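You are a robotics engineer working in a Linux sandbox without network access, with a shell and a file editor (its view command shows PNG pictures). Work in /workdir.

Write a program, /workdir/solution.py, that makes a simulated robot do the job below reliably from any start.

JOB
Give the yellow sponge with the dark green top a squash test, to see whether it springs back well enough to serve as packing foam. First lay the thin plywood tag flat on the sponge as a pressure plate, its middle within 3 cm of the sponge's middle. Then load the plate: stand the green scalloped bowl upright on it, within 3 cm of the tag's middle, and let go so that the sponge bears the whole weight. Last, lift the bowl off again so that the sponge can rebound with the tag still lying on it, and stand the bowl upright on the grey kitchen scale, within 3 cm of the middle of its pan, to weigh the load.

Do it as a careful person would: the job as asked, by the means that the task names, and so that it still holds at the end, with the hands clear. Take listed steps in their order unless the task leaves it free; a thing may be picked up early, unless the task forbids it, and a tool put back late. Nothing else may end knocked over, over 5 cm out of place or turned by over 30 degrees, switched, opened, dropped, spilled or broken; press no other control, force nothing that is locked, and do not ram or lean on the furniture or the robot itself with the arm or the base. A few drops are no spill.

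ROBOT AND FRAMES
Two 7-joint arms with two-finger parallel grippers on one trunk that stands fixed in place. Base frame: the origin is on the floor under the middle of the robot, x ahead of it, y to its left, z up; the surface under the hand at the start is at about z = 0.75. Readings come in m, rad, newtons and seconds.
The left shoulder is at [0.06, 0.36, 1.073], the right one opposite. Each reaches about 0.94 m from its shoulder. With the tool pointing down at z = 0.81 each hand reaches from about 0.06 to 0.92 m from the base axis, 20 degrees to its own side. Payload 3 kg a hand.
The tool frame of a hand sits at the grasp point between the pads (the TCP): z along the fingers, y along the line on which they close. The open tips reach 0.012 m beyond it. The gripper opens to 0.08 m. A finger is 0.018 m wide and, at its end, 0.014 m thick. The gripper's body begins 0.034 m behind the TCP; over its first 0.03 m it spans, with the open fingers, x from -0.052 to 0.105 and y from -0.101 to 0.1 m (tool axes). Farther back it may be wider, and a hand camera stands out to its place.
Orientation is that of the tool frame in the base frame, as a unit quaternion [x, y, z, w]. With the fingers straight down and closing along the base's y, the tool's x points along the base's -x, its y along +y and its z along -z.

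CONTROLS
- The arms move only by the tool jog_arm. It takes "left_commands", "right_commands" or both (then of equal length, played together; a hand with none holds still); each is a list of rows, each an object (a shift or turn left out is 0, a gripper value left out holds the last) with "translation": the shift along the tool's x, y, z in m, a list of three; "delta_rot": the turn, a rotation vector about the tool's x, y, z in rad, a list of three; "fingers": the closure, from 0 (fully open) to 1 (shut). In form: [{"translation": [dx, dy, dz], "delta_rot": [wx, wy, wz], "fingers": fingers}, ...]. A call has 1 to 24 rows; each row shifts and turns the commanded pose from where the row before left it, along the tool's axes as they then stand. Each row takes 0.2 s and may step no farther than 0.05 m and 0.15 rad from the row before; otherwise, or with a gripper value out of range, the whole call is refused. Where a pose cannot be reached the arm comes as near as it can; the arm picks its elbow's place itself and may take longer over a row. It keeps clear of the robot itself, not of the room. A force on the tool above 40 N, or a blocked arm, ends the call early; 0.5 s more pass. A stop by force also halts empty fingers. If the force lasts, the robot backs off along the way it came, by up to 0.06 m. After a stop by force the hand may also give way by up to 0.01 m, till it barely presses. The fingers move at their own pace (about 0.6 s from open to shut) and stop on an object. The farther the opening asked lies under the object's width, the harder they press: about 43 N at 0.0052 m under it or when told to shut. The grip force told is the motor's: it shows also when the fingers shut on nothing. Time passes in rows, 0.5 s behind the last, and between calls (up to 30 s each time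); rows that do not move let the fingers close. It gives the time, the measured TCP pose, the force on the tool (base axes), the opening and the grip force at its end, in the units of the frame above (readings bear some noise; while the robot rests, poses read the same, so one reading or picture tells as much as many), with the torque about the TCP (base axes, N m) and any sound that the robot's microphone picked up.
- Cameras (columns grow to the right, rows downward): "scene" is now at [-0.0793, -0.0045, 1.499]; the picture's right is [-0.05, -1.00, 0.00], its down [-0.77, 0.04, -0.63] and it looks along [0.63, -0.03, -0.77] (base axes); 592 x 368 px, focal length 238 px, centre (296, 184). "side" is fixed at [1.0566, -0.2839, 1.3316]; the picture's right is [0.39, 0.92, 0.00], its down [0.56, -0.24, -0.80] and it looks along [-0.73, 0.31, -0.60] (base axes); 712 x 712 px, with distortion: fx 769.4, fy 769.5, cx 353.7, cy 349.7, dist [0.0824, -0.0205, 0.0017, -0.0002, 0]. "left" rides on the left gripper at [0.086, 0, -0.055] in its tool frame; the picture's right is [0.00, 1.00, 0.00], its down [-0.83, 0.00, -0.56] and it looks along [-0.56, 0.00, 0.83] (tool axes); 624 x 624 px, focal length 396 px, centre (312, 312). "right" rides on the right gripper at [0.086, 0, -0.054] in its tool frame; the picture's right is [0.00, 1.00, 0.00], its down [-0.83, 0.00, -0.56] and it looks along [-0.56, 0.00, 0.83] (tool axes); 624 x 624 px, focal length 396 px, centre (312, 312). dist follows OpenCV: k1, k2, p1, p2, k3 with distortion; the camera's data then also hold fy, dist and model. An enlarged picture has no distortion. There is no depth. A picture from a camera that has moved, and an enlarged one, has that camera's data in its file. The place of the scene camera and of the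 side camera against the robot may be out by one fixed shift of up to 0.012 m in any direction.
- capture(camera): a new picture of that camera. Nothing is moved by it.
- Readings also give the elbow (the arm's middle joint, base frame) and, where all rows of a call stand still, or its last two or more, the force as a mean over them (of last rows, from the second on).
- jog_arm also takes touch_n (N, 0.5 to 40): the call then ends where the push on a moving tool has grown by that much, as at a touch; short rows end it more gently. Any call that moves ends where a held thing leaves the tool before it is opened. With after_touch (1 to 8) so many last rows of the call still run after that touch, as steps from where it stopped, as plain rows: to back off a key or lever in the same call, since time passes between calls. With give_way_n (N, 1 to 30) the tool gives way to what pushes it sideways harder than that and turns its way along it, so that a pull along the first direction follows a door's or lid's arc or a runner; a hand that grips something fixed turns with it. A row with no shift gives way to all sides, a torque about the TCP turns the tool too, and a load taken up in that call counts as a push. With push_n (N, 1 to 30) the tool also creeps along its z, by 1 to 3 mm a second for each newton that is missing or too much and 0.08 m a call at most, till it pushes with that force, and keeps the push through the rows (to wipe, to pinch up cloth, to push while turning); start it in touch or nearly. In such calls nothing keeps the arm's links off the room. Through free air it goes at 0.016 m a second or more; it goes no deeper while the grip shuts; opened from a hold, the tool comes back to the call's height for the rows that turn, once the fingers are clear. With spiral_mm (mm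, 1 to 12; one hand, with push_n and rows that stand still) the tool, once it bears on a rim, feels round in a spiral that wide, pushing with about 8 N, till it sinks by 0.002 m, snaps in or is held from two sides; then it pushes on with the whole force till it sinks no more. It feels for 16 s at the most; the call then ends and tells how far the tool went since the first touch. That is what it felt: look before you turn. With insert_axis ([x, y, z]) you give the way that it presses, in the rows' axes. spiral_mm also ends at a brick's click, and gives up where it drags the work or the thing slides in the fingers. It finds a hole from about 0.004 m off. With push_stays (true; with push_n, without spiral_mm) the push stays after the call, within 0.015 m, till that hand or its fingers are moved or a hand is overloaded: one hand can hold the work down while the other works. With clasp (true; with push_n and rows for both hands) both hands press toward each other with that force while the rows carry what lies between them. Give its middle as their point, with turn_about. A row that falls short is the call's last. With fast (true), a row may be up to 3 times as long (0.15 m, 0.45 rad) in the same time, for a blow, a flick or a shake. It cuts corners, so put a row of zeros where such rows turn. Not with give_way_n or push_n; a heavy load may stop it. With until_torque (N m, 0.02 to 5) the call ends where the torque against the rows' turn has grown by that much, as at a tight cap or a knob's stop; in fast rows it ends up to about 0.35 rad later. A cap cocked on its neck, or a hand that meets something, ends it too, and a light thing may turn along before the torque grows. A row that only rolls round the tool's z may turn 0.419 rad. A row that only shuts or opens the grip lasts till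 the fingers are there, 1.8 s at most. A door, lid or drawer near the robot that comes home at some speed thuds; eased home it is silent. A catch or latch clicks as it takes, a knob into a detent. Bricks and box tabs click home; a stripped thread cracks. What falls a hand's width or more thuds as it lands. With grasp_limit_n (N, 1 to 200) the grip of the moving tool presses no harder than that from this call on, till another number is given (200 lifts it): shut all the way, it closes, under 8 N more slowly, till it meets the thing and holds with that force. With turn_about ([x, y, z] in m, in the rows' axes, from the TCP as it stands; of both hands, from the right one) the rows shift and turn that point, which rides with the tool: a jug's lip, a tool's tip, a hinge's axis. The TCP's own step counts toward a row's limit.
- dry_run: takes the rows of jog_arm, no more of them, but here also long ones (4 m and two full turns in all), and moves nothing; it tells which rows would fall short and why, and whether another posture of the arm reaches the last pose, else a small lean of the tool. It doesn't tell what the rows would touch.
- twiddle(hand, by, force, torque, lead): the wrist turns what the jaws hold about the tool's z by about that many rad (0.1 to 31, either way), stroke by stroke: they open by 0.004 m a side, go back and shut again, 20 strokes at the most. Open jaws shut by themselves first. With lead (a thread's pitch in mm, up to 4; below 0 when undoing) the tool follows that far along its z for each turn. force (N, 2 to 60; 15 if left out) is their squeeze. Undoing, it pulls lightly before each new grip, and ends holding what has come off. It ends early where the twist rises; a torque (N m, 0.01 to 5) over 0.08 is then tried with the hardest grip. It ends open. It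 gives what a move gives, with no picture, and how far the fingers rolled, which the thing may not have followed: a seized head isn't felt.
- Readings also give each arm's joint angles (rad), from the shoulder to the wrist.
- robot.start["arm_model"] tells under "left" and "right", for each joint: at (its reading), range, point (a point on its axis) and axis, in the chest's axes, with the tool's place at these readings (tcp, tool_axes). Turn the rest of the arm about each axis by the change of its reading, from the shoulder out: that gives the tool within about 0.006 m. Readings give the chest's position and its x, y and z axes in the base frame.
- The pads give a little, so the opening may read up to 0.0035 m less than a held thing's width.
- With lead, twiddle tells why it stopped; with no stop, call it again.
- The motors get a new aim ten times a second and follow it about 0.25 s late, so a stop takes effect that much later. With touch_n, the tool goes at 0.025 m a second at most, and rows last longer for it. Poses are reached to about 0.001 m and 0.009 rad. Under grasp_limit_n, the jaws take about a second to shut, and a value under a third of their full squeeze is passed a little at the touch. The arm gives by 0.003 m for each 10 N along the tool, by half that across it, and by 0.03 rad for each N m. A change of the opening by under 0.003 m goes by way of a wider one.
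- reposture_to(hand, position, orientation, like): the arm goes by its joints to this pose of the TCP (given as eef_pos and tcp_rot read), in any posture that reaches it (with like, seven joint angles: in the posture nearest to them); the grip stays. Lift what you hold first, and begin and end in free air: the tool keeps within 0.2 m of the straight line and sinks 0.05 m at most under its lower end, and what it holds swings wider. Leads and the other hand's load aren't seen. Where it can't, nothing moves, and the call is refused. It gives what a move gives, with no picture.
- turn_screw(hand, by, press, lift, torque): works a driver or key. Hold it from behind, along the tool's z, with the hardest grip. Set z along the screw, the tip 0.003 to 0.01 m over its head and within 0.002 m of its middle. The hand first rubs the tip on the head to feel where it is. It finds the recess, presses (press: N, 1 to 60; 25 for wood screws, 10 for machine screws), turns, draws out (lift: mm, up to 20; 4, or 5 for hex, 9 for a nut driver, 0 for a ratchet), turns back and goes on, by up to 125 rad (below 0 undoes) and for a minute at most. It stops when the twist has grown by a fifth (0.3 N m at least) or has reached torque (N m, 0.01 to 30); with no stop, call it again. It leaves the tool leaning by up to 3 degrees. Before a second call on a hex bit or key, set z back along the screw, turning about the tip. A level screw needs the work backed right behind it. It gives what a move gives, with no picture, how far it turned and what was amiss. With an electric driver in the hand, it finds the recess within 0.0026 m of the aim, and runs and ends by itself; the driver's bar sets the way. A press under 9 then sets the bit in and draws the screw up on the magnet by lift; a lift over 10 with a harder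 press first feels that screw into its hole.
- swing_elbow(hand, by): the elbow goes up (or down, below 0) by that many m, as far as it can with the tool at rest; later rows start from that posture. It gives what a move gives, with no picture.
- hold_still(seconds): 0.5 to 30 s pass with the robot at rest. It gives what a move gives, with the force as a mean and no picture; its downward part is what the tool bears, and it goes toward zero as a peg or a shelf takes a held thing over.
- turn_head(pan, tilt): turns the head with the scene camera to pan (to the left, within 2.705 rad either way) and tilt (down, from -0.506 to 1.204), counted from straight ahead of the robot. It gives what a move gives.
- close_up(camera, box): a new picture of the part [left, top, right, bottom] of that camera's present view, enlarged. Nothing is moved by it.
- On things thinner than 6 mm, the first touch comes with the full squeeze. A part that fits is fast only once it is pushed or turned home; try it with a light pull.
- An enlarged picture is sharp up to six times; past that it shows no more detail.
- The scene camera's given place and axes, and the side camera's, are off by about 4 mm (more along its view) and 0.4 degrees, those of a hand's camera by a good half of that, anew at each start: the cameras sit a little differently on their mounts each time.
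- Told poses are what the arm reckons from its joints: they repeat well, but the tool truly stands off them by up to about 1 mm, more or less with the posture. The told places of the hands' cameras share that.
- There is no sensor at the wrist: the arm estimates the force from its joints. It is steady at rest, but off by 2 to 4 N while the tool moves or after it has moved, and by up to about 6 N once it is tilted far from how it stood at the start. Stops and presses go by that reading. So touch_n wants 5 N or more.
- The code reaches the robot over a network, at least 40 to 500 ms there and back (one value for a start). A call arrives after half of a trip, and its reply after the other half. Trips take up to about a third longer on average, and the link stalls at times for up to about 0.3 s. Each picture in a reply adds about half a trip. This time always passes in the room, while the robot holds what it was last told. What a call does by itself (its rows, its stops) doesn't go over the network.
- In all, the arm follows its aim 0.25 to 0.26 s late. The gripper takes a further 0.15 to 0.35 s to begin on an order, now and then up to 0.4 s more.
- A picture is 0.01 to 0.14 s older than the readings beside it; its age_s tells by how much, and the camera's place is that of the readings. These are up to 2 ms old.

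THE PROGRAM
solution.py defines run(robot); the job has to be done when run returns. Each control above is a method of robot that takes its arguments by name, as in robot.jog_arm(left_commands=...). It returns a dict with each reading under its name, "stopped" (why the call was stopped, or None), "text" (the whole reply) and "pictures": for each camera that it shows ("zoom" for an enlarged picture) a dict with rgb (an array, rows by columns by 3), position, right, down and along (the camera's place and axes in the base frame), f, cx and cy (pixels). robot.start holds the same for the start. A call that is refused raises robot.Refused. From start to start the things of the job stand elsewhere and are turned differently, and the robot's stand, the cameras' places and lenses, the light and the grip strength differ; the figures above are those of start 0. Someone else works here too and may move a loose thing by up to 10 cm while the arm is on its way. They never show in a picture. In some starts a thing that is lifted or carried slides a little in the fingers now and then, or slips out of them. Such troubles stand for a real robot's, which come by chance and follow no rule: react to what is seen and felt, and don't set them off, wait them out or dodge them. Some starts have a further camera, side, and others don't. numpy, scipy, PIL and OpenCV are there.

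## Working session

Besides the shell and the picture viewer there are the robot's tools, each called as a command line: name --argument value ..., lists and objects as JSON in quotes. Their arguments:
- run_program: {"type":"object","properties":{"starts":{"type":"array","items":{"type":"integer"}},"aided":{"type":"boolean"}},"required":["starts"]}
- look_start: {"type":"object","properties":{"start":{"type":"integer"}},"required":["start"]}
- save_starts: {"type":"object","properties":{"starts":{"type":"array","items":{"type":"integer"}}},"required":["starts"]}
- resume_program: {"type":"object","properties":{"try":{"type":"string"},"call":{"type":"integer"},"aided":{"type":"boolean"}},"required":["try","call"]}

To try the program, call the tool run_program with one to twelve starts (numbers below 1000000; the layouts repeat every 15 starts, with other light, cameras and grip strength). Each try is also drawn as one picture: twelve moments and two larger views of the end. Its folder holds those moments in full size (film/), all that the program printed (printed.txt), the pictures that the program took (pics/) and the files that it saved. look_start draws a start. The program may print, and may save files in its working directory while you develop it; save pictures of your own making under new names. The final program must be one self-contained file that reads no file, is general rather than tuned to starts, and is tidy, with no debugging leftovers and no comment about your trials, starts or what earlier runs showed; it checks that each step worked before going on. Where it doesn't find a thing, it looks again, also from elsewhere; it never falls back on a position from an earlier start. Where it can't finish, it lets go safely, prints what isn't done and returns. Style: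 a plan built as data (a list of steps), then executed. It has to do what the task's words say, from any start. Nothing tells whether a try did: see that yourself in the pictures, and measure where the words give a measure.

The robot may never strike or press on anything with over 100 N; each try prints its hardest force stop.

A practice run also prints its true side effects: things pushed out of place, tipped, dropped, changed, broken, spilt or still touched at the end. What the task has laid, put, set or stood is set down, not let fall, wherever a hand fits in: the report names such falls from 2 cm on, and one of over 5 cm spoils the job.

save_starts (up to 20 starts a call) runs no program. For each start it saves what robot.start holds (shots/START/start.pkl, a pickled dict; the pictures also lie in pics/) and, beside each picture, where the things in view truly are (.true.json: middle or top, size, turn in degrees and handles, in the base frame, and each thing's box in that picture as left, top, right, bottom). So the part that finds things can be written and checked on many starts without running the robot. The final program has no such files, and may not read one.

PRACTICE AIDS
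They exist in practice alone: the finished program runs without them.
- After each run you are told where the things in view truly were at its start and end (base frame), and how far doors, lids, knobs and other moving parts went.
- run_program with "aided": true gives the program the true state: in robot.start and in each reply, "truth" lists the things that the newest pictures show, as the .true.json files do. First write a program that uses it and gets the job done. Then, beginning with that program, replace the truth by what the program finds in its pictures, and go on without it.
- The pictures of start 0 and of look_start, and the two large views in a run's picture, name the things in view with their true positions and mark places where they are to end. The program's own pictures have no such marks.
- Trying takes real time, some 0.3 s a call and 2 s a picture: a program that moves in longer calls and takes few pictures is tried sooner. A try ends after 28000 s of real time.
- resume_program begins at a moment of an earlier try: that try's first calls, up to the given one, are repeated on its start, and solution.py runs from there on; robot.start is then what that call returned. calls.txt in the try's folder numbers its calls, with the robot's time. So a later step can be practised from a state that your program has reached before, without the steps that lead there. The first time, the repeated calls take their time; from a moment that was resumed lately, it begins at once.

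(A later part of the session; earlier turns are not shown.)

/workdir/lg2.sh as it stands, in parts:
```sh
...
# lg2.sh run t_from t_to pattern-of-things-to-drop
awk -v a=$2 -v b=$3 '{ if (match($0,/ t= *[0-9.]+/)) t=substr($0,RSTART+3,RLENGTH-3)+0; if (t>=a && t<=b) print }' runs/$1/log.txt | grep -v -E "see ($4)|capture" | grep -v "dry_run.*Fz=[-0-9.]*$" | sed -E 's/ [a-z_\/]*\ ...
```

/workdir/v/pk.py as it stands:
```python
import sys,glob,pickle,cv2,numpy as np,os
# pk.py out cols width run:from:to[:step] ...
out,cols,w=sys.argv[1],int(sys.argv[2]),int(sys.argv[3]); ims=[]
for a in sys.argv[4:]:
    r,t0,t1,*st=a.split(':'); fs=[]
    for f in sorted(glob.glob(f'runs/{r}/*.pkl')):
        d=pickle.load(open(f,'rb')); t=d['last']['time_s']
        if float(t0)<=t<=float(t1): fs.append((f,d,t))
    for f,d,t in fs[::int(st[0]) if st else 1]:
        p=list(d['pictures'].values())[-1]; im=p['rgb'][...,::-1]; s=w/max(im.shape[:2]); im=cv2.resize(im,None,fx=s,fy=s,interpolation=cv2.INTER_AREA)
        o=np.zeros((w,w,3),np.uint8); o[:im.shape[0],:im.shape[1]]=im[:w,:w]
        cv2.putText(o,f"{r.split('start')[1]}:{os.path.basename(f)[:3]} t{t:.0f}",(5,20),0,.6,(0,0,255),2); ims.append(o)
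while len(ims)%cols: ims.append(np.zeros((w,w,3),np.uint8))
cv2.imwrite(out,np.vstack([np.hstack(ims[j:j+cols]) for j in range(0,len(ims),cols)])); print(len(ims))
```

```bash
cd /workdir && cp solution_v6.py.txt solution.py; cat spill_solution.py
```

```text
import sys; sys.path.insert(0,'/workdir')
import wrap, numpy as np, json, builtins
from dataclasses import replace
def run(robot):
    C,P=wrap.load(robot)
    cfg=json.load(open('/workdir/tips.json'))
    rng=np.random.default_rng([cfg['salt'],int(robot.start['pictures']['scene']['rgb'].sum())])
    left={C.TAG:cfg['load'],C.SCALE:cfg['weigh']}
    bo=C.Job.bring_over
    def bring(job,base):
        if job.load.model is C.BOWL and left[base]:
            left[base]-=1
            hold=job.load.hold; room=job.room_without(C.BOWL)
            a=job.places[C.BOWL].at; b=job.spot_on(base).at
            for _ in range(200):
                at=a+(b-a)*rng.uniform(.1,1.)+np.r_[rng.normal(0,.015,2),0]
                yaw=rng.choice(job.arm.yaws(at,0,.1)); spot=C.Pose.level(*at[:2],C.TABLE)
                z=max(room.top_under(spot.place(C.BOWL.body))+0.022,C.TABLE+.04)
                aim=hold.aim(C.Pose.level(*at[:2],z),yaw)
                tip=replace(aim.raised(0.02),roll=aim.roll-np.sign(aim.roll)*rng.uniform(.3,.7),pitch=rng.uniform(-.2,.2))
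                hand=C.hand_points(.04)
                if room.from_tall(tip.pose.place(hand))>.03 and room.around(tip.pose.place(hand))>.01 and room.squeeze(job.arm.aim,aim)<.001 and job.arm.reaches(aim,tip): break
            job.carry_to(aim); job.carry(tip)
            job.arm.set_gap(0.04); job.arm.move(job.arm.aim.backed(0.03)); job.arm.move(aim.raised(.06)); job.arm.set_gap(0); P.capture(camera=job.arm.side)
            t=P.T['green scalloped bowl']; builtins.print('DROP ->',t['centre'],t.get('tilt'))
            job.check_load()
        return bo(job,base)
    C.Job.bring_over=bring
    C.run(P)
```

```bash
cd /workdir; cmp solution.py solution_v6.py.txt && echo "solution is v6"; grep -v -E "see (scale|sponge|tag)|capture|dry_run|turn_he" runs/048_start11225/log.txt | sed -E 's/ [a-z_\/]*\/([a-z_]+\/[a-z_]+) / \1 /; s/cpu=[0-9.]+ //; s/jog_arm //; s/\|onge[^S]*//; s/ +/ /g; s/([^0-9])0\.([0-9])/\1.\2/g; s/Fz=[-0-9.]+//' | cut -c1-170 | sed -n 18,62p
```

```text
solution is v6
 20 t= 171.6 carry/move l[.4439, .1372, .8069] yaw=-24 gap=.0470  | tag [.463, .129, .795] 156.0 0 |bowl [.521, .027, .78] -70.0 43 
 21 t= 173.7 put/feel l[.4451, .1361, .7956] yaw=-25 gap=.0470  | tag [.464, .128, .784] 156.0 0 |bowl [.521, .027, .78] -70.0 43 
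 22 t= 175.2 let_go/set_gap l[.4449, .1361, .7956] yaw=-25 gap=.0600  | tag [.464, .128, .784] 156.0 0 |bowl [.521, .027, .78] -70.0 43 
 23 t= 177.5 draw_back/move l[.4444, .1355, .9151] yaw=-25 gap=.0600  | tag [.464, .128, .784] 156.0 0 |bowl [.521, .027, .78] -70.0 43 
 see bowl True [.514, .0235, .7586] yaw -18 tilt 34 err 7.9
## done: lay the tag on the sponge
 choose (0, -.043, .043) .036 take -75 put -75 room .073 putroom .055
 26 t= 181.7 travel/move l[.5278, .0278, .9436] yaw=-75 gap=.0362  | tag [.464, .128, .784] 156.0 0 |bowl [.521, .027, .78] -70.0 43 
 see bowl True [.5087, .0232, .764] yaw -4 tilt 43 err 12.9 BIG
 choose (0, -.043, .043) .036 take -75 put -75 room .065 putroom .055
 29 t= 185.1 take/move l[.5164, .0212, .8715] yaw=-75 gap=.0362  | tag [.464, .128, .784] 156.0 0 |bowl [.521, .027, .78] -70.0 43 
 see bowl True [.5081, .0228, .7646] yaw -5 tilt 44 err 13.5 BIG
 31 t= 187.6 reach_astride/move l[.5112, .02, .8498] yaw=-75 gap=.0362  | tag [.464, .128, .784] 156.0 0 |bowl [.521, .027, .78] -70.0 43 
 32 t= 189.9 reach_astride/feel l[.5058, .0201, .8224] yaw=-75 gap=.0362  | tag [.464, .128, .784] 156.0 0 |bowl [.521, .027, .78] -70.0 43 
 33 t= 191.5 take/set_gap l[.5056, .0199, .8225] yaw=-75 gap=.0048  | tag [.464, .128, .784] 156.0 0 |bowl [.536, .032, .787] -66.0 24 
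 34 t= 192.8 carry/move l[.5055, .0198, .871] yaw=-75 gap=.0000  | tag [.464, .128, .784] 156.0 0 |bowl [.487, .018, .779] -67.0 15 
## setback: the bowl slipped out of the fingers
 35 t= 193.9 draw_back/move l[.5054, .0199, .8705] yaw=-75 gap=.0000  | tag [.464, .128, .784] 156.0 0 |bowl [.492, .023, .775] -66.0 0 STOP:stopped in row 1 (left hand):
## setback: stopped in row 1 (left hand): the held thing left the tool; the commanded pose is now the measured one
 choose (0, .043, .043) .036 take -120 put -120 room .036 putroom .073
 37 t= 197.1 travel/move l[.5868, -.0074, .9197] yaw=-120 gap=.0360  | tag [.464, .128, .784] 156.0 0 |bowl [.492, .023, .775] -66.0 0 
 see bowl True [.493, .0209, .75] yaw 3 tilt 0 err 2.4
 choose (0, .043, .043) .036 take -120 put -120 room .064 putroom .073
 40 t= 200.4 take/move l[.5397, -.006, .843] yaw=-120 gap=.0360  | tag [.464, .128, .784] 156.0 0 |bowl [.492, .023, .775] -66.0 0 
 see bowl True [.4918, .0201, .75] yaw 1 tilt 0 err 2.9
 42 t= 202.8 reach_astride/move l[.5333, -.0046, .8204] yaw=-120 gap=.0360  | tag [.464, .128, .784] 156.0 0 |bowl [.492, .023, .775] -66.0 0 
 43 t= 205.2 reach_astride/feel l[.5298, -.001, .7923] yaw=-120 gap=.0360  | tag [.464, .128, .784] 156.0 0 |bowl [.492, .023, .775] -66.0 0 
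 44 t= 206.9 take/set_gap l[.5298, -.0011, .7927] yaw=-119 gap=.0055  | tag [.464, .128, .784] 156.0 0 |bowl [.492, .021, .775] -64.0 1 
 45 t= 208.5 carry/move l[.5295, -.0006, .8496] yaw=-120 gap=.0055  | tag [.464, .128, .784] 156.0 0 |bowl [.492, .022, .831] -64.0 1 
 46 t= 210.5 carry/move l[.5023, .1051, .8678] yaw=-120 gap=.0054  | tag [.464, .128, .784] 156.0 0 |bowl [.465, .128, .85] -65.0 1 
 48 t= 212.4 carry/move l[.5024, .1038, .8532] yaw=-120 gap=.0053  | tag [.464, .128, .784] 156.0 0 |bowl [.465, .126, .835] -66.0 3 
 49 t= 214.8 lower_bowl/feel l[.503, .1028, .8346] yaw=-120 gap=.0053  | tag [.464, .128, .784] 156.0 0 |bowl [.465, .125, .816] -66.0 3 
 50 t= 217.4 lower_bowl/feel l[.5039, .102, .8283] yaw=-120 gap=.0053  | tag [.463, .124, .783] 156.0 2 |bowl [.466, .124, .81] -66.0 4 STOP:stopped in row 8 (left hand):
 51 t= 218.7 let_go/set_gap l[.5041, .1025, .8273] yaw=-120 gap=.0323  | tag [.463, .122, .783] 156.0 0 |bowl [.466, .123, .81] -66.0 0 
 52 t= 220.8 draw_back/move l[.526, .0908, .9484] yaw=-120 gap=.0323  | tag [.463, .122, .783] 156.0 0 |bowl [.466, .123, .81] -66.0 0 
 see bowl True [.468, .1195, .785] yaw -118 tilt 0 err 4.0
## done: stand the bowl on the tag
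 54 t= 225.7 hold_st leave_loaded l[.526, .0907, .9481] yaw=-120 gap=.0323  | tag [.463, .122, .783] 156.0 0 |bowl [.466, .123, .81] -66.0 0 
 see bowl True [.4679, .1195, .785] yaw -119 tilt 0 err 4.0
## done: let the sponge bear the bowl
 choose (0, -.043, .043) .036 take -105 put -105 room .032 putroom .074
 57 t= 229.3 travel/move l[.3995, .1369, .9543] yaw=-105 gap=.0363  | tag [.463, .122, .783] 156.0 0 |bowl [.466, .123, .81] -66.0 0 
 see bowl True [.4701, .1192, .785] yaw -118 tilt 0 err 5.6
 choose (0, -.043, .043) .036 take -105 put -105 room .032 putroom .074
 60 t= 232.3 take/move l[.4179, .1324, .8774] yaw=-105 gap=.0363  | tag [.463, .122, .783] 156.0 0 |bowl [.466, .123, .81] -66.0 0 
```

```bash
cd /workdir && cat tips.json; echo '{"salt": 77, "load": 1, "weigh": 1}' > tips.json; rm -rf src_v7; cp -r src src_v7; cp spill_solution.py solution.py
```

```text
{"salt":2,"load":1,"weigh":2}
```

run_program --starts '[11225,10737,10920,11164,11286]' --aided true

```text
start 11225: the program ran to its end; ended at 295 s after 198 calls; force stops 0; side effects: ply tag doesn't lie flat; picture: runs/049_start11225/film.png
truly, at the start (base frame, m): plywood gift tag middle [0.632, 0.14, 0.751], turned 90.0 degrees; sponge middle [0.46, 0.126, 0.766]; green scalloped bowl middle [0.624, 0.273, 0.775], turned -96.0 degrees; kitchen scale pan top [0.618, -0.1, 0.768], turned -90.0 degrees; kitchen scale tare button middle [0.514, -0.155, 0.769], slid to -0.0 (shut 0.0, open 0.002); kitchen scale middle [0.6, -0.1, 0.759], turned -90.0 degrees; glue remover spray trigger middle [0.344, -0.28, 0.93], turned to -0.0 degrees (shut 0.0, open 20.0); glue remover spray middle [0.37, -0.265, 0.862], turned 30.0 degrees; pink bead strand middle [0.573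, 0.382, 0.759]; measuring jug middle [0.65, -0.34, 0.822], turned -70.0 degrees; ash gem box middle [0.661, 0.46, 0.769], turned 91.0 degrees; jewellery box lid middle [0.405, 0.46, 0.806], turned to -0.0 degrees (shut 0.0, open 100.0); beaded wire bangle middle [0.43, 0.29, 0.753], turned 90.0 degrees; green bead strand middle [0.746, -0.132, 0.758]; green bead strand middle [0.757, -0.149, 0.756]; peach bead strand middle [0.756, -0.052, 0.759]
truly, at the end (base frame, m): plywood gift tag middle [0.431, 0.031, 0.77], turned 110.0 degrees; sponge middle [0.443, 0.111, 0.766]; green scalloped bowl middle [0.401, -0.022, 0.775], turned -105.0 degrees; kitchen scale pan top [0.618, -0.1, 0.768], turned -90.0 degrees; toggles drawer middle [0.389, -0.399, 0.884], slid to 0.0 (shut 0.0, open 0.11); steel hoops drawer middle [0.389, -0.506, 0.884], slid to 0.0 (shut 0.0, open 0.11); glue remover spray trigger middle [0.344, -0.28, 0.93], turned to -0.0 degrees (shut 0.0, open 20.0); star charms drawer middle [0.389, -0.614, 0.884], slid to 0.0 (shut 0.0, open 0.11); wood beads drawer middle [0.389, -0.399, 0.828], slid to 0.0 (shut 0.0, open 0.11); brass wire drawer middle [0.389, -0.506, 0.828], slid to 0.0 (shut 0.0, open 0.11); findings chest middle [0.385, -0.56, 0.837], turned 90.0 degrees; jewellery box lid middle [0.405, 0.46, 0.806], turned to -0.0 degrees (shut 0.0, open 100.0); glue remover spray middle [0.37, -0.265, 0.862], turned 30.0 degrees; repairs drawer middle [0.389, -0.399, 0.772], slid to 0.0 (shut 0.0, open 0.11); walnut jewellery box middle [0.405, 0.46, 0.775], turned 90.0 degrees; tags drawer middle [0.389, -0.506, 0.772], slid to 0.0 (shut 0.0, open 0.11)
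truly, parts that move: kitchen scale tare button slides from 0 (shut) to 2 (open) mm: -0 at the start, -0 to -0 on the way, -0 at the end; glue remover spray trigger turns from 0 (shut) to 20 (open) degrees: -0 at the start, -0 to -0 on the way, -0 at the end; jewellery box lid turns from 0 (shut) to 100 (open) degrees: -0 at the start, -0 to -0 on the way, -0 at the end; toggles drawer slides from 0 (shut) to 110 (open) mm: 0 at the start, 0 to 0 on the way, 0 at the end; wood beads drawer slides from 0 (shut) to 110 (open) mm: 0 at the start, 0 to 0 on the way, 0 at the end; brass wire drawer slides from 0 (shut) to 110 (open) mm: 0 at the start, 0 to 0 on the way, 0 at the end; repairs drawer slides from 0 (shut) to 110 (open) mm: 0 at the start, 0 to 0 on the way, 0 at the end; tags drawer slides from 0 (shut) to 110 (open) mm: 0 at the start, 0 to 0 on the way, 0 at the end
t=14 slide
DROP -> [0.522, 0.128, 0.779] 17
t=88 bowl slipped out of the fingers
t=114 tag has left the middle of the sponge
t=150 fingers didn't get hold of the tag
t=172 fingers didn't get hold of the tag
t=194 fingers didn't get hold of the tag
t=215 fingers didn't get hold of the tag
t=220 push
t=245 push
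t=245 setback: there is no room to move the tag
t=251 push
t=251 setback: there is no room to move the tag
t=254 push
t=254 setback: there is no room to move the tag
t=257 push
t=257 setback: there is no room to move the tag
t=260 push
t=260 setback: there is no room to move the tag
t=262 push
t=262 setback: there is no room to move the tag
t=265 push
t=265 setback: there is no room to move the tag
t=267 push
t=267 setback: there is no room to move the tag
t=270 push
t=270 setback: there is no room to move the tag
t=272 push
t=272 setback: there is no room to move the tag
t=275 push
t=275 setback: there is no room to move the tag
t=277 push
t=277 setback: there is no room to move the tag
t=283 tag has moved
t=288 push
t=288 setback: there is no room to move the tag
t=290 push
t=290 setback: there is no room to move the tag
t=295 not done: lay the tag on the sponge; stand the bowl on the t

start 10737: the program ran to its end; ended at 249 s after 194 calls; force stops 0; side effects: none; picture: runs/049_start10737/film.png
truly, at the start (base frame, m): plywood gift tag middle [0.577, 0.077, 0.751], turned 90.0 degrees; sponge middle [0.406, -0.134, 0.766]; green scalloped bowl middle [0.595, 0.199, 0.775], turned -105.0 degrees; kitchen scale pan top [0.618, -0.15, 0.768], turned -90.0 degrees; glue remover spray trigger middle [0.344, -0.33, 0.93], turned to -0.0 degrees (shut 0.0, open 20.0); beaded wire bangle middle [0.43, 0.24, 0.753], turned 90.0 degrees; measuring jug middle [0.65, -0.39, 0.822], turned -70.0 degrees; kitchen scale tare button middle [0.514, -0.205, 0.769], slid to -0.0 (shut 0.0, open 0.002); glue remover spray middle [0.37, -0.315, 0.862], turned 30.0 degrees; pink bead strand middle [0.573, 0.332, 0.759]; kitchen scale middle [0.6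, -0.15, 0.759], turned -90.0 degrees; jewellery box lid middle [0.405, 0.41, 0.806], turned to -0.0 degrees (shut 0.0, open 100.0); toggles drawer middle [0.389, -0.449, 0.884], slid to 0.0 (shut 0.0, open 0.11); walnut jewellery box middle [0.405, 0.41, 0.775], turned 90.0 degrees; wood beads drawer middle [0.389, -0.449, 0.828], slid to 0.0 (shut 0.0, open 0.11); green bead strand middle [0.746, -0.182, 0.758]
truly, at the end (base frame, m): plywood gift tag middle [0.389, -0.122, 0.784], turned 46.0 degrees; sponge middle [0.389, -0.122, 0.766]; green scalloped bowl middle [0.617, -0.149, 0.793], turned 165.0 degrees; kitchen scale pan top [0.618, -0.15, 0.768], turned -90.0 degrees; toggles drawer middle [0.389, -0.449, 0.884], slid to 0.0 (shut 0.0, open 0.11); glue remover spray trigger middle [0.344, -0.33, 0.93], turned to -0.0 degrees (shut 0.0, open 20.0); steel hoops drawer middle [0.389, -0.556, 0.884], slid to 0.0 (shut 0.0, open 0.11); wood beads drawer middle [0.389, -0.449, 0.828], slid to 0.0 (shut 0.0, open 0.11); jewellery box lid middle [0.405, 0.41, 0.806], turned to -0.0 degrees (shut 0.0, open 100.0); brass wire drawer middle [0.389, -0.556, 0.828], slid to 0.0 (shut 0.0, open 0.11); glue remover spray middle [0.37, -0.315, 0.862], turned 30.0 degrees; star charms drawer middle [0.389, -0.664, 0.884], slid to 0.0 (shut 0.0, open 0.11); findings chest middle [0.385, -0.61, 0.837], turned 90.0 degrees; repairs drawer middle [0.389, -0.449, 0.772], slid to 0.0 (shut 0.0, open 0.11); walnut jewellery box middle [0.405, 0.41, 0.775], turned 90.0 degrees; measuring jug middle [0.65, -0.39, 0.822], turned -70.0 degrees
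truly, parts that move: glue remover spray trigger turns from 0 (shut) to 20 (open) degrees: -0 at the start, -0 to -0 on the way, -0 at the end; kitchen scale tare button slides from 0 (shut) to 2 (open) mm: -0 at the start, -0 to -0 on the way, -0 at the end; jewellery box lid turns from 0 (shut) to 100 (open) degrees: -0 at the start, -0 to -0 on the way, -0 at the end; toggles drawer slides from 0 (shut) to 110 (open) mm: 0 at the start, 0 to 0 on the way, 0 at the end; wood beads drawer slides from 0 (shut) to 110 (open) mm: 0 at the start, 0 to 0 on the way, 0 at the end; repairs drawer slides from 0 (shut) to 110 (open) mm: 0 at the start, 0 to 0 on the way, 0 at the end; steel hoops drawer slides from 0 (shut) to 110 (open) mm: 0 at the start, 0 to 0 on the way, 0 at the end; brass wire drawer slides from 0 (shut) to 110 (open) mm: 0 at the start, 0 to 0 on the way, 0 at the end
t=12 slide
t=18 tag has moved
DROP -> [0.501, 0.063, 0.775] 0
t=70 bowl slipped out of the fingers
t=81 bowl slipped out of the fingers
t=82 setback: stopped in row 2 (left hand): the held thing left t
DROP -> [0.444, -0.163, 0.78] 42
t=128 bowl slipped out of the fingers
t=162 unsnag

start 10920: the program ran to its end; ended at 214 s after 181 calls; force stops 0; side effects: none; picture: runs/049_start10920/film.png
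truly, at the start (base frame, m): plywood gift tag middle [0.337, 0.135, 0.751], turned 90.0 degrees; sponge middle [0.413, -0.09, 0.766]; green scalloped bowl middle [0.571, 0.037, 0.775], turned 13.0 degrees; kitchen scale pan top [0.618, -0.15, 0.768], turned -90.0 degrees; measuring jug middle [0.65, -0.39, 0.822], turned -70.0 degrees; pink bead strand middle [0.573, 0.332, 0.759]; kitchen scale middle [0.6, -0.15, 0.759], turned -90.0 degrees; kitchen scale tare button middle [0.514, -0.205, 0.769], slid to -0.0 (shut 0.0, open 0.002); glue remover spray trigger middle [0.344, -0.33, 0.93], turned to -0.0 degrees (shut 0.0, open 20.0); green bead strand middle [0.746, -0.182, 0.758]; ash gem box middle [0.661, 0.41, 0.769], turned 91.0 degrees; green bead strand middle [0.757, -0.199, 0.756]; glue remover spray middle [0.37, -0.315, 0.862], turned 30.0 degrees; peach bead strand middle [0.756, -0.102, 0.759]; rose pearl strand middle [0.814, 0.247, 0.759]; jewellery box lid middle [0.405, 0.41, 0.806], turned to -0.0 degrees (shut 0.0, open 100.0)
truly, at the end (base frame, m): plywood gift tag middle [0.417, -0.1, 0.784], turned 44.0 degrees; sponge middle [0.415, -0.101, 0.766]; green scalloped bowl middle [0.619, -0.148, 0.793], turned 15.0 degrees; kitchen scale pan top [0.618, -0.15, 0.768], turned -90.0 degrees; glue remover spray trigger middle [0.344, -0.33, 0.93], turned to -0.0 degrees (shut 0.0, open 20.0); toggles drawer middle [0.389, -0.449, 0.884], slid to 0.0 (shut 0.0, open 0.11); steel hoops drawer middle [0.389, -0.556, 0.884], slid to 0.0 (shut 0.0, open 0.11); jewellery box lid middle [0.405, 0.41, 0.806], turned to -0.0 degrees (shut 0.0, open 100.0); glue remover spray middle [0.37, -0.315, 0.862], turned 30.0 degrees; star charms drawer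 middle [0.389, -0.664, 0.884], slid to 0.0 (shut 0.0, open 0.11); findings chest middle [0.385, -0.61, 0.837], turned 90.0 degrees; measuring jug middle [0.65, -0.39, 0.822], turned -70.0 degrees; walnut jewellery box middle [0.405, 0.41, 0.775], turned 90.0 degrees; blue bead strand middle [0.581, 0.477, 0.76]; pink bead strand middle [0.573, 0.332, 0.759]; shallow gift box lid middle [0.38, 0.63, 0.782], turned 96.0 degrees
truly, parts that move: kitchen scale tare button slides from 0 (shut) to 2 (open) mm: -0 at the start, -0 to -0 on the way, -0 at the end; glue remover spray trigger turns from 0 (shut) to 20 (open) degrees: -0 at the start, -0 to -0 on the way, -0 at the end; jewellery box lid turns from 0 (shut) to 100 (open) degrees: -0 at the start, -0 to -0 on the way, -0 at the end; wood beads drawer slides from 0 (shut) to 110 (open) mm: 0 at the start, 0 to 0 on the way, 0 at the end; repairs drawer slides from 0 (shut) to 110 (open) mm: 0 at the start, 0 to 0 on the way, 0 at the end; tags drawer slides from 0 (shut) to 110 (open) mm: 0 at the start, 0 to 0 on the way, 0 at the end; toggles drawer slides from 0 (shut) to 110 (open) mm: 0 at the start, 0 to 0 on the way, 0 at the end; steel hoops drawer slides from 0 (shut) to 110 (open) mm: 0 at the start, 0 to 0 on the way, 0 at the end
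DROP -> [0.424, -0.018, 0.781] 42
t=52 bowl slipped out of the fingers
DROP -> [0.435, -0.175, 0.781] 42
t=98 bowl slipped out of the fingers
t=140 tag slipped out of the fingers

start 11164: the program ran to its end; ended at 131 s after 114 calls; force stops 0; side effects: none; picture: runs/049_start11164/film.png
truly, at the start (base frame, m): plywood gift tag middle [0.468, -0.002, 0.751], turned 90.0 degrees; sponge middle [0.333, -0.056, 0.766]; green scalloped bowl middle [0.601, 0.213, 0.775], turned 102.0 degrees; kitchen scale pan top [0.568, -0.15, 0.768], turned -90.0 degrees; kitchen scale middle [0.55, -0.15, 0.759], turned -90.0 degrees; pink bead strand middle [0.523, 0.332, 0.759]; kitchen scale tare button middle [0.464, -0.205, 0.769], slid to -0.0 (shut 0.0, open 0.002); ash gem box middle [0.611, 0.41, 0.769], turned 91.0 degrees; green bead strand middle [0.696, -0.182, 0.758]; measuring jug middle [0.6, -0.39, 0.822], turned -70.0 degrees; green bead strand middle [0.707, -0.199, 0.756]; blue bead strand middle [0.531, 0.477, 0.76]; peach bead strand middle [0.706, -0.102, 0.759]; peach bead strand middle [0.708, -0.091, 0.757]; peach bead strand middle [0.713, -0.085, 0.757]; peach bead strand middle [0.722, -0.08, 0.757]
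truly, at the end (base frame, m): plywood gift tag middle [0.333, -0.057, 0.784], turned 114.0 degrees; sponge middle [0.333, -0.056, 0.766]; green scalloped bowl middle [0.569, -0.151, 0.793], turned 173.0 degrees; kitchen scale pan top [0.568, -0.15, 0.768], turned -90.0 degrees; toggles drawer middle [0.339, -0.449, 0.884], slid to 0.0 (shut 0.0, open 0.11); glue remover spray trigger middle [0.294, -0.33, 0.93], turned to -0.0 degrees (shut 0.0, open 20.0); steel hoops drawer middle [0.339, -0.556, 0.884], slid to 0.0 (shut 0.0, open 0.11); wood beads drawer middle [0.339, -0.449, 0.828], slid to 0.0 (shut 0.0, open 0.11); jewellery box lid middle [0.355, 0.41, 0.806], turned to -0.0 degrees (shut 0.0, open 100.0); brass wire drawer middle [0.339, -0.556, 0.828], slid to 0.0 (shut 0.0, open 0.11); measuring jug middle [0.6, -0.39, 0.822], turned -70.0 degrees; glue remover spray middle [0.32, -0.315, 0.862], turned 30.0 degrees; findings chest middle [0.335, -0.61, 0.837], turned 90.0 degrees; repairs drawer middle [0.339, -0.449, 0.772], slid to 0.0 (shut 0.0, open 0.11); blue bead strand middle [0.531, 0.477, 0.76]; walnut jewellery box middle [0.355, 0.41, 0.775], turned 90.0 degrees
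truly, parts that move: kitchen scale tare button slides from 0 (shut) to 2 (open) mm: -0 at the start, -0 to -0 on the way, -0 at the end; glue remover spray trigger turns from 0 (shut) to 20 (open) degrees: -0 at the start, -0 to -0 on the way, -0 at the end; toggles drawer slides from 0 (shut) to 110 (open) mm: 0 at the start, 0 to 0 on the way, 0 at the end; steel hoops drawer slides from 0 (shut) to 110 (open) mm: 0 at the start, 0 to 0 on the way, 0 at the end; wood beads drawer slides from 0 (shut) to 110 (open) mm: 0 at the start, 0 to 0 on the way, 0 at the end; jewellery box lid turns from 0 (shut) to 100 (open) degrees: -0 at the start, -0 to -0 on the way, -0 at the end; brass wire drawer slides from 0 (shut) to 110 (open) mm: 0 at the start, 0 to 0 on the way, 0 at the end; repairs drawer slides from 0 (shut) to 110 (open) mm: 0 at the start, 0 to 0 on the way, 0 at the end
t=14 tag has moved
DROP -> [0.516, 0.03, 0.775] 0
t=56 bowl slipped out of the fingers
DROP -> [0.532, -0.177, 0.793] 0
t=103 bowl slipped out of the fingers

start 11286: the program ran to its end; ended at 196 s after 126 calls; force stops 0; side effects: none; picture: runs/049_start11286/film.png
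truly, at the start (base frame, m): plywood gift tag middle [0.495, -0.009, 0.751], turned 90.0 degrees; sponge middle [0.359, -0.106, 0.766]; green scalloped bowl middle [0.606, 0.15, 0.775], turned -117.0 degrees; kitchen scale pan top [0.568, -0.2, 0.768], turned -90.0 degrees; pink bead strand middle [0.523, 0.282, 0.759]; measuring jug middle [0.6, -0.44, 0.822], turned -70.0 degrees; beaded wire bangle middle [0.38, 0.19, 0.753], turned 90.0 degrees; green bead strand middle [0.696, -0.233, 0.758]; green bead strand middle [0.707, -0.249, 0.756]; kitchen scale middle [0.55, -0.2, 0.759], turned -90.0 degrees; ash gem box middle [0.611, 0.36, 0.769], turned 91.0 degrees; jewellery box lid middle [0.355, 0.36, 0.806], turned to -0.0 degrees (shut 0.0, open 100.0); peach bead strand middle [0.706, -0.152, 0.759]; peach bead strand middle [0.708, -0.142, 0.757]; rose pearl strand middle [0.764, 0.196, 0.759]; peach bead strand middle [0.713, -0.135, 0.757]
truly, at the end (base frame, m): plywood gift tag middle [0.359, -0.104, 0.784], turned 137.0 degrees; sponge middle [0.359, -0.106, 0.766]; green scalloped bowl middle [0.571, -0.199, 0.793], turned 80.0 degrees; kitchen scale pan top [0.568, -0.2, 0.768], turned -90.0 degrees; glue remover spray trigger middle [0.293, -0.38, 0.93], turned to -0.0 degrees (shut 0.0, open 20.0); toggles drawer middle [0.339, -0.499, 0.884], slid to 0.0 (shut 0.0, open 0.11); steel hoops drawer middle [0.339, -0.606, 0.884], slid to 0.0 (shut 0.0, open 0.11); wood beads drawer middle [0.339, -0.499, 0.828], slid to 0.0 (shut 0.0, open 0.11); glue remover spray middle [0.32, -0.365, 0.862], turned 30.0 degrees; measuring jug middle [0.6, -0.44, 0.822], turned -70.0 degrees; jewellery box lid middle [0.355, 0.36, 0.806], turned to -0.0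 degrees (shut 0.0, open 100.0); brass wire drawer middle [0.339, -0.606, 0.828], slid to 0.0 (shut 0.0, open 0.11); blue bead strand middle [0.531, 0.427, 0.76]; walnut jewellery box middle [0.355, 0.36, 0.775], turned 90.0 degrees; findings chest middle [0.335, -0.66, 0.837], turned 90.0 degrees; ink pad middle [0.475, 0.545, 0.758], turned 90.0 degrees
truly, parts that move: jewellery box lid turns from 0 (shut) to 100 (open) degrees: -0 at the start, -0 to -0 on the way, -0 at the end; tweezer arm turns from 0 (shut) to 8 (open) degrees: -0 at the start, -0 to -0 on the way, -0 at the end; glue remover spray trigger turns from 0 (shut) to 20 (open) degrees: -0 at the start, -0 to -0 on the way, -0 at the end; kitchen scale tare button slides from 0 (shut) to 2 (open) mm: -0 at the start, -0 to -0 on the way, -0 at the end; toggles drawer slides from 0 (shut) to 110 (open) mm: 0 at the start, 0 to 0 on the way, 0 at the end; wood beads drawer slides from 0 (shut) to 110 (open) mm: 0 at the start, 0 to 0 on the way, 0 at the end; repairs drawer slides from 0 (shut) to 110 (open) mm: 0 at the start, 0 to 0 on the way, 0 at the end; steel hoops drawer slides from 0 (shut) to 110 (open) mm: 0 at the start, 0 to 0 on the way, 0 at the end
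t=16 tag has moved
t=22 slide
DROP -> [0.47, 0.023, 0.775] 0
t=94 bowl slipped out of the fingers
DROP -> [0.466, -0.082, 0.781] 42
t=153 bowl slipped out of the fingers
```

```bash
cd /workdir && cp solution_v6.py.txt solution.py
```

```text
(no output)
```

```bash
cd /workdir && awk '{ if (match($0,/ t= *[0-9.]+/)) t=substr($0,RSTART+3,RLENGTH-3)+0; if (t>=86 && t<=252) print }' runs/049_start11225/log.txt | grep -v -E "see (scale|sponge|bowl)|capture|dry_run|turn_he|draw_back|carry/move|lower_bowl" | sed -E 's/ [a-z_\/]*\/([a-z_]+\/[a-z_]+) / \1 /; s/cpu=[0-9.]+ //; s/jog_arm //; s/ +/ /g; s/([^0-9])0\.([0-9])/\1.\2/g; s/Fz=[-0-9.]+//; s/STOP:.*/STOP/; s/\|bowl[^|]*//' | cut -c1-150; sed -n '/def slides/,/def free_tag/p' src/e_job.py; python v/pk.py /tmp/m.png 5 300 049_start11225:88:250:2
```

```text
 51 t= 86.1 transfer/move l[.461, .1198, .9106] yaw=-57 gap=.0403  | tag [.474, .098, .783] 140.0 43 |onge [.447, .119, .766] 
 52 t= 87.7 transfer/set_gap l[.4611, .12, .9104] yaw=-57 gap=.0000  | tag [.474, .098, .783] 140.0 43 |onge [.447, .119, .766] 
## setback: the bowl slipped out of the fingers
 choose (0, -.043, .043) .036 take -60 put -60 room .130 putroom .147
 56 t= 92.1 travel/move l[.4362, .1084, .9553] yaw=-60 gap=.0360  | tag [.474, .098, .783] 140.0 43 |onge [.447, .119, .766] 
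 choose (0, -.043, .043) .036 take -75 put -75 room .030 putroom .128
 59 t= 95.5 travel/move l[.5053, .1035, .9338] yaw=-76 gap=.0360  | tag [.474, .098, .783] 140.0 43 |onge [.447, .119, .766] 
 choose (0, -.043, .043) .036 take -90 put -90 room .026 putroom .120
 62 t= 99.4 take/move l[.4929, .1238, .8536] yaw=-90 gap=.0360  | tag [.474, .098, .783] 140.0 43 |onge [.447, .119, .766] 
 64 t= 102.2 reach_astride/move l[.4927, .1227, .8331] yaw=-91 gap=.0360  | tag [.474, .098, .783] 140.0 43 |onge [.447, .119, .766] 
 65 t= 104.5 reach_astride/feel l[.4893, .1248, .8057] yaw=-91 gap=.0360  | tag [.472, .098, .783] 141.0 26 |onge [.446, .119, .766] 
 66 t= 106.2 take/set_gap l[.4894, .1244, .8067] yaw=-91 gap=.0034  | tag [.472, .097, .783] 139.0 31 |onge [.446, .119, .766] 
 see tag False
 see tag True [.4866, .0864, .782] yaw 142 tilt 0 err 18.0 BIG
 see tag True [.4732, .099, .7933] yaw 139 tilt 32 err 2.3
## setback: the tag has left the middle of the sponge
 79 t= 127.6 let_go/set_gap l[.3579, -.0199, .7895] yaw=-90 gap=.0324  | tag [.472, .097, .783] 139.0 31 |onge [.446, .119, .766] 
 choose (0, 0, .0126) .072 take -41 put -110 room .036 putroom .086
 82 t= 133.6 travel/move l[.4742, .0982, .9361] yaw=-41 gap=.0724  | tag [.472, .097, .783] 139.0 31 |onge [.446, .119, .766] 
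 see tag True [.4771, .0952, .7751] yaw 140 tilt 32 err 5.4
 choose (0, 0, .0126) .072 take -40 put -110 room .033 putroom .090
 85 t= 137.1 travel/move l[.546, .0676, .8935] yaw=-44 gap=.0724  | tag [.472, .097, .783] 139.0 31 |onge [.446, .119, .766] 
 see tag True [.4767, .0984, .7926] yaw 139 tilt 31 err 4.9
 choose (0, 0, .0126) .072 take -41 put -110 room .042 putroom .090
 88 t= 140.3 take/move l[.5049, .0873, .8437] yaw=-44 gap=.0724  | tag [.472, .097, .783] 139.0 31 |onge [.446, .119, .766] 
 see tag True [.4751, .0997, .7924] yaw 139 tilt 31 err 4.1
 90 t= 143.1 reach_astride/move l[.4929, .093, .8246] yaw=-44 gap=.0724  | tag [.472, .097, .783] 139.0 31 |onge [.446, .119, .766] 
 91 t= 145.5 reach_astride/feel l[.4797, .098, .8007] yaw=-43 gap=.0724  | tag [.472, .097, .783] 139.0 31 |onge [.446, .119, .766] 
 92 t= 148.4 take/set_gap l[.4797, .098, .8006] yaw=-43 gap=.0000  | tag [.472, .097, .783] 139.0 31 |onge [.446, .119, .766] 
 93 t= 150.2 take/set_gap l[.4797, .098, .8006] yaw=-43 gap=.0721  | tag [.472, .097, .783] 139.0 31 |onge [.446, .119, .766] 
## setback: the fingers didn't get hold of the tag
 choose (0, 0, .0126) .072 take -41 put -110 room .040 putroom .091
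 96 t= 155.0 travel/move l[.4753, .0997, .9343] yaw=-41 gap=.0721  | tag [.472, .097, .783] 139.0 31 |onge [.446, .119, .766] 
 see tag True [.4772, .0952, .7751] yaw 140 tilt 32 err 5.5
 choose (0, 0, .0126) .072 take -40 put -110 room .035 putroom .093
 99 t= 158.9 travel/move l[.5457, .0676, .8935] yaw=-44 gap=.0721  | tag [.472, .097, .783] 139.0 31 |onge [.446, .119, .766] 
 see tag True [.477, .0981, .7927] yaw 139 tilt 31 err 5.1
 choose (0, 0, .0126) .072 take -41 put -110 room .042 putroom .093
102 t= 162.1 take/move l[.5059, .087, .8444] yaw=-44 gap=.0721  | tag [.472, .097, .783] 139.0 31 |onge [.446, .119, .766] 
 see tag True [.4753, .0993, .7924] yaw 139 tilt 31 err 4.0
104 t= 164.6 reach_astride/move l[.4933, .0922, .8242] yaw=-44 gap=.0721  | tag [.472, .097, .783] 139.0 31 |onge [.446, .119, .766] 
105 t= 166.9 reach_astride/feel l[.4795, .097, .8009] yaw=-43 gap=.0721  | tag [.472, .097, .783] 139.0 31 |onge [.446, .119, .766] 
106 t= 170.0 take/set_gap l[.4796, .097, .801] yaw=-43 gap=.0000  | tag [.472, .097, .783] 139.0 31 |onge [.446, .119, .766] 
107 t= 171.8 take/set_gap l[.4796, .097, .801] yaw=-43 gap=.0724  | tag [.472, .097, .783] 139.0 31 |onge [.446, .119, .766] 
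## setback: the fingers didn't get hold of the tag
 choose (0, 0, .0126) .072 take -41 put -110 room .040 putroom .091
110 t= 176.7 travel/move l[.4751, .0988, .9337] yaw=-41 gap=.0724  | tag [.472, .097, .783] 139.0 31 |onge [.446, .119, .766] 
 see tag True [.4772, .095, .7751] yaw 140 tilt 32 err 5.5
 choose (0, 0, .0126) .072 take -40 put -110 room .036 putroom .094
113 t= 180.4 travel/move l[.5458, .0693, .8945] yaw=-43 gap=.0724  | tag [.472, .097, .783] 139.0 31 |onge [.446, .119, .766] 
 see tag True [.4769, .0982, .7928] yaw 139 tilt 31 err 5.1
 choose (0, 0, .0126) .072 take -41 put -110 room .042 putroom .093
116 t= 183.8 take/move l[.506, .0864, .8435] yaw=-44 gap=.0724  | tag [.472, .097, .783] 139.0 31 |onge [.446, .119, .766] 
 see tag True [.4753, .0993, .7924] yaw 139 tilt 31 err 4.0
118 t= 186.3 reach_astride/move l[.4937, .0923, .825] yaw=-44 gap=.0724  | tag [.472, .097, .783] 139.0 31 |onge [.446, .119, .766] 
119 t= 188.9 reach_astride/feel l[.4798, .0971, .7997] yaw=-43 gap=.0724  | tag [.472, .097, .783] 139.0 31 |onge [.446, .119, .766] 
120 t= 192.0 take/set_gap l[.4798, .0973, .7995] yaw=-43 gap=.0000  | tag [.472, .097, .783] 139.0 31 |onge [.446, .119, .766] 
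121 t= 193.8 take/set_gap l[.4798, .0973, .7995] yaw=-43 gap=.0724  | tag [.472, .097, .783] 139.0 31 |onge [.446, .119, .766] 
## setback: the fingers didn't get hold of the tag
 choose (0, 0, .0126) .072 take -41 put -110 room .040 putroom .093
124 t= 198.6 travel/move l[.4755, .1003, .9343] yaw=-41 gap=.0724  | tag [.472, .097, .783] 139.0 31 |onge [.446, .119, .766] 
 see tag True [.477, .0951, .7751] yaw 139 tilt 32 err 5.4
 choose (0, 0, .0126) .072 take -41 put -110 room .035 putroom .093
127 t= 202.0 travel/move l[.5455, .0673, .8941] yaw=-44 gap=.0724  | tag [.472, .097, .783] 139.0 31 |onge [.446, .119, .766] 
 see tag True [.477, .0983, .7927] yaw 139 tilt 31 err 5.1
 choose (0, 0, .0126) .072 take -41 put -110 room .042 putroom .093
130 t= 205.1 take/move l[.5053, .0874, .8445] yaw=-43 gap=.0724  | tag [.472, .097, .783] 139.0 31 |onge [.446, .119, .766] 
 see tag True [.4751, .0996, .7924] yaw 139 tilt 31 err 4.0
132 t= 207.7 reach_astride/move l[.4938, .0922, .8238] yaw=-44 gap=.0724  | tag [.472, .097, .783] 139.0 31 |onge [.446, .119, .766] 
133 t= 210.1 reach_astride/feel l[.4799, .0983, .8008] yaw=-44 gap=.0724  | tag [.472, .097, .783] 139.0 31 |onge [.446, .119, .766] 
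134 t= 213.0 take/set_gap l[.4791, .0984, .8008] yaw=-43 gap=.0000  | tag [.472, .097, .783] 139.0 31 |onge [.446, .119, .766] 
135 t= 215.0 take/set_gap l[.4791, .0984, .8008] yaw=-43 gap=.0720  | tag [.472, .097, .783] 139.0 31 |onge [.446, .119, .766] 
## setback: the fingers didn't get hold of the tag
 choose (0, 0, .0126) .072 take -41 put -110 room .046 putroom .097
138 t= 220.0 travel/move l[.4746, .099, .9346] yaw=-40 gap=.0720  | tag [.472, .097, .783] 139.0 31 |onge [.446, .119, .766] 
 see tag True [.4771, .095, .7751] yaw 140 tilt 32 err 5.5
## push
140 t= 224.6 travel/move l[.5084, .1514, .9041] yaw=-21 gap=.0000  | tag [.472, .097, .783] 139.0 31 |onge [.446, .119, .766] 
141 t= 225.9 free_tag/move l[.5088, .1502, .83] yaw=-21 gap=.0000  | tag [.472, .097, .783] 139.0 31 |onge [.446, .119, .766] 
142 t= 229.7 free_tag/feel l[.5085, .1504, .774] yaw=-21 gap=.0000  | tag [.472, .097, .783] 139.0 31 |onge [.446, .119, .766] 
143 t= 235.4 free_tag/feel l[.4746, .0623, .7742] yaw=-21 gap=.0000  | tag [.441, .039, .772] 124.0 26 |onge [.443, .111, .766] 
144 t= 237.3 free_tag/feel l[.4685, .0442, .7741] yaw=-21 gap=.0000  | tag [.431, .031, .77] 109.0 23 |onge [.443, .111, .766] 
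 choose (-.012, 0, .0126) .072 take -40 put -110 room -.040 putroom .105
147 t= 242.6 travel/move l[.4316, .0093, .8919] yaw=-41 gap=.0718  | tag [.431, .031, .77] 110.0 23 |onge [.443, .111, .766] 
 see tag False
149 t= 245.3 travel/move l[.4314, .0091, .8325] yaw=-40 gap=.0718  | tag [.431, .031, .77] 110.0 23 |onge [.443, .111, .766] 
 see tag True [.4362, .032, .7665] yaw 109 tilt 21 err 5.3
## push
## setback: there is no room to move the tag
 choose (-.024, 0, .0126) .072 take -71 put -127 room .002 putroom .099
153 t= 251.4 travel/move l[.4288, .055, .9092] yaw=-71 gap=.0718  | tag [.431, .031, .77] 110.0 23 |onge [.443, .111, .766] 
 see tag True [.4344, .0292, .7671] yaw 110 tilt 21 err 3.9
## push
## setback: there is no room to move the tag
 choose (-.024, 0, .0126) .072 take -70 put -127 room -.006 putroom .095
    def slides(self, pose):
        """Strokes that drag the flat tag under the fingertips."""
        at = np.r_[pose.at[:2], TABLE + TAG.height + TIP]
        for length, heading in product((0.025, 0.04, 0.06, 0.08), np.radians(np.arange(0, 360, 30))):
            shift = Pose.level(0, 0, 0, heading).place([length, 0, 0])
            yield Stroke(at, shift, shift, self.arm.yaws(at, pose.yaw, np.pi / 6))

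    def pushes(self, pose):
        """Strokes that push the leaning tag along what it leans on, so that it comes off the end."""
        heading = np.arctan2(pose.axes[1, 2], pose.axes[0, 2])
        downhill, across, _ = Pose.level(0, 0, 0, heading).axes.T
        corners = pose.place(TAG.body)
        height = max(TABLE + 0.004, corners[:, 2].max() - 0.04) + TIP
        for length, way in product((0.05, 0.075, 0.1), (across, -across)):
            at = np.r_[(pose.at + 0.009 * downhill + (min((corners - pose.at) @ way) - 0.028) * way)[:2], height]
            yield Stroke(at, (length + 0.014) * way, length * way, self.arm.yaws(at, heading, np.pi / 2))

    def best_stroke(self, strokes):
        """The stroke that takes the tag to the freest place, and the hand's aim at its start."""
        pose, room = self.places[TAG], self.room_without(TAG)
        hold, shut = HOLDS[TAG][0], hand_points(0.0)
        opened, options = hand_points(hold.opening), []
        for stroke in strokes:
            way = [Pose.level(*(pose.at + share * stroke.shift)[:2], TABLE, pose.yaw) for share in (0.5, 1)]
            if not room.over_table(way[-1].place(TAG.body)):
                continue
            for_tag = np.mean([min(0.012, room.around(step.place(TAG.body))) for step in way])
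            for_grip = max(room.around(hold.aim(way[-1], yaw).pose.place(opened))
                           for yaw in self.arm.yaws(way[-1].at, pose.yaw, np.pi))
            for start in (Aim(stroke.start, yaw) for yaw in stroke.yaws):
                for_hand = min(room.around(start.shifted(share * stroke.way).pose.place(shut))
                               for share in (0, 0.5, 1))
                if pose.leans and for_hand < -0.001:
                    continue
                merit = 3 * for_tag + min(for_grip, 0.025) + 2 * min(for_hand, 0.02)
                effort = (0.1 * np.linalg.norm(stroke.shift) + 0.008 * self.arm.strain(start)
                          + 0.001 * abs(start.yaw - self.arm.aim.yaw))
                options.append((merit - effort, stroke, start))
        if not options:
            self.failed_grips = 0
            raise Setback("there is no room to move the tag")
        return max(options, key=lambda option: option[0])[1:]

    def free_tag(self):
15
```

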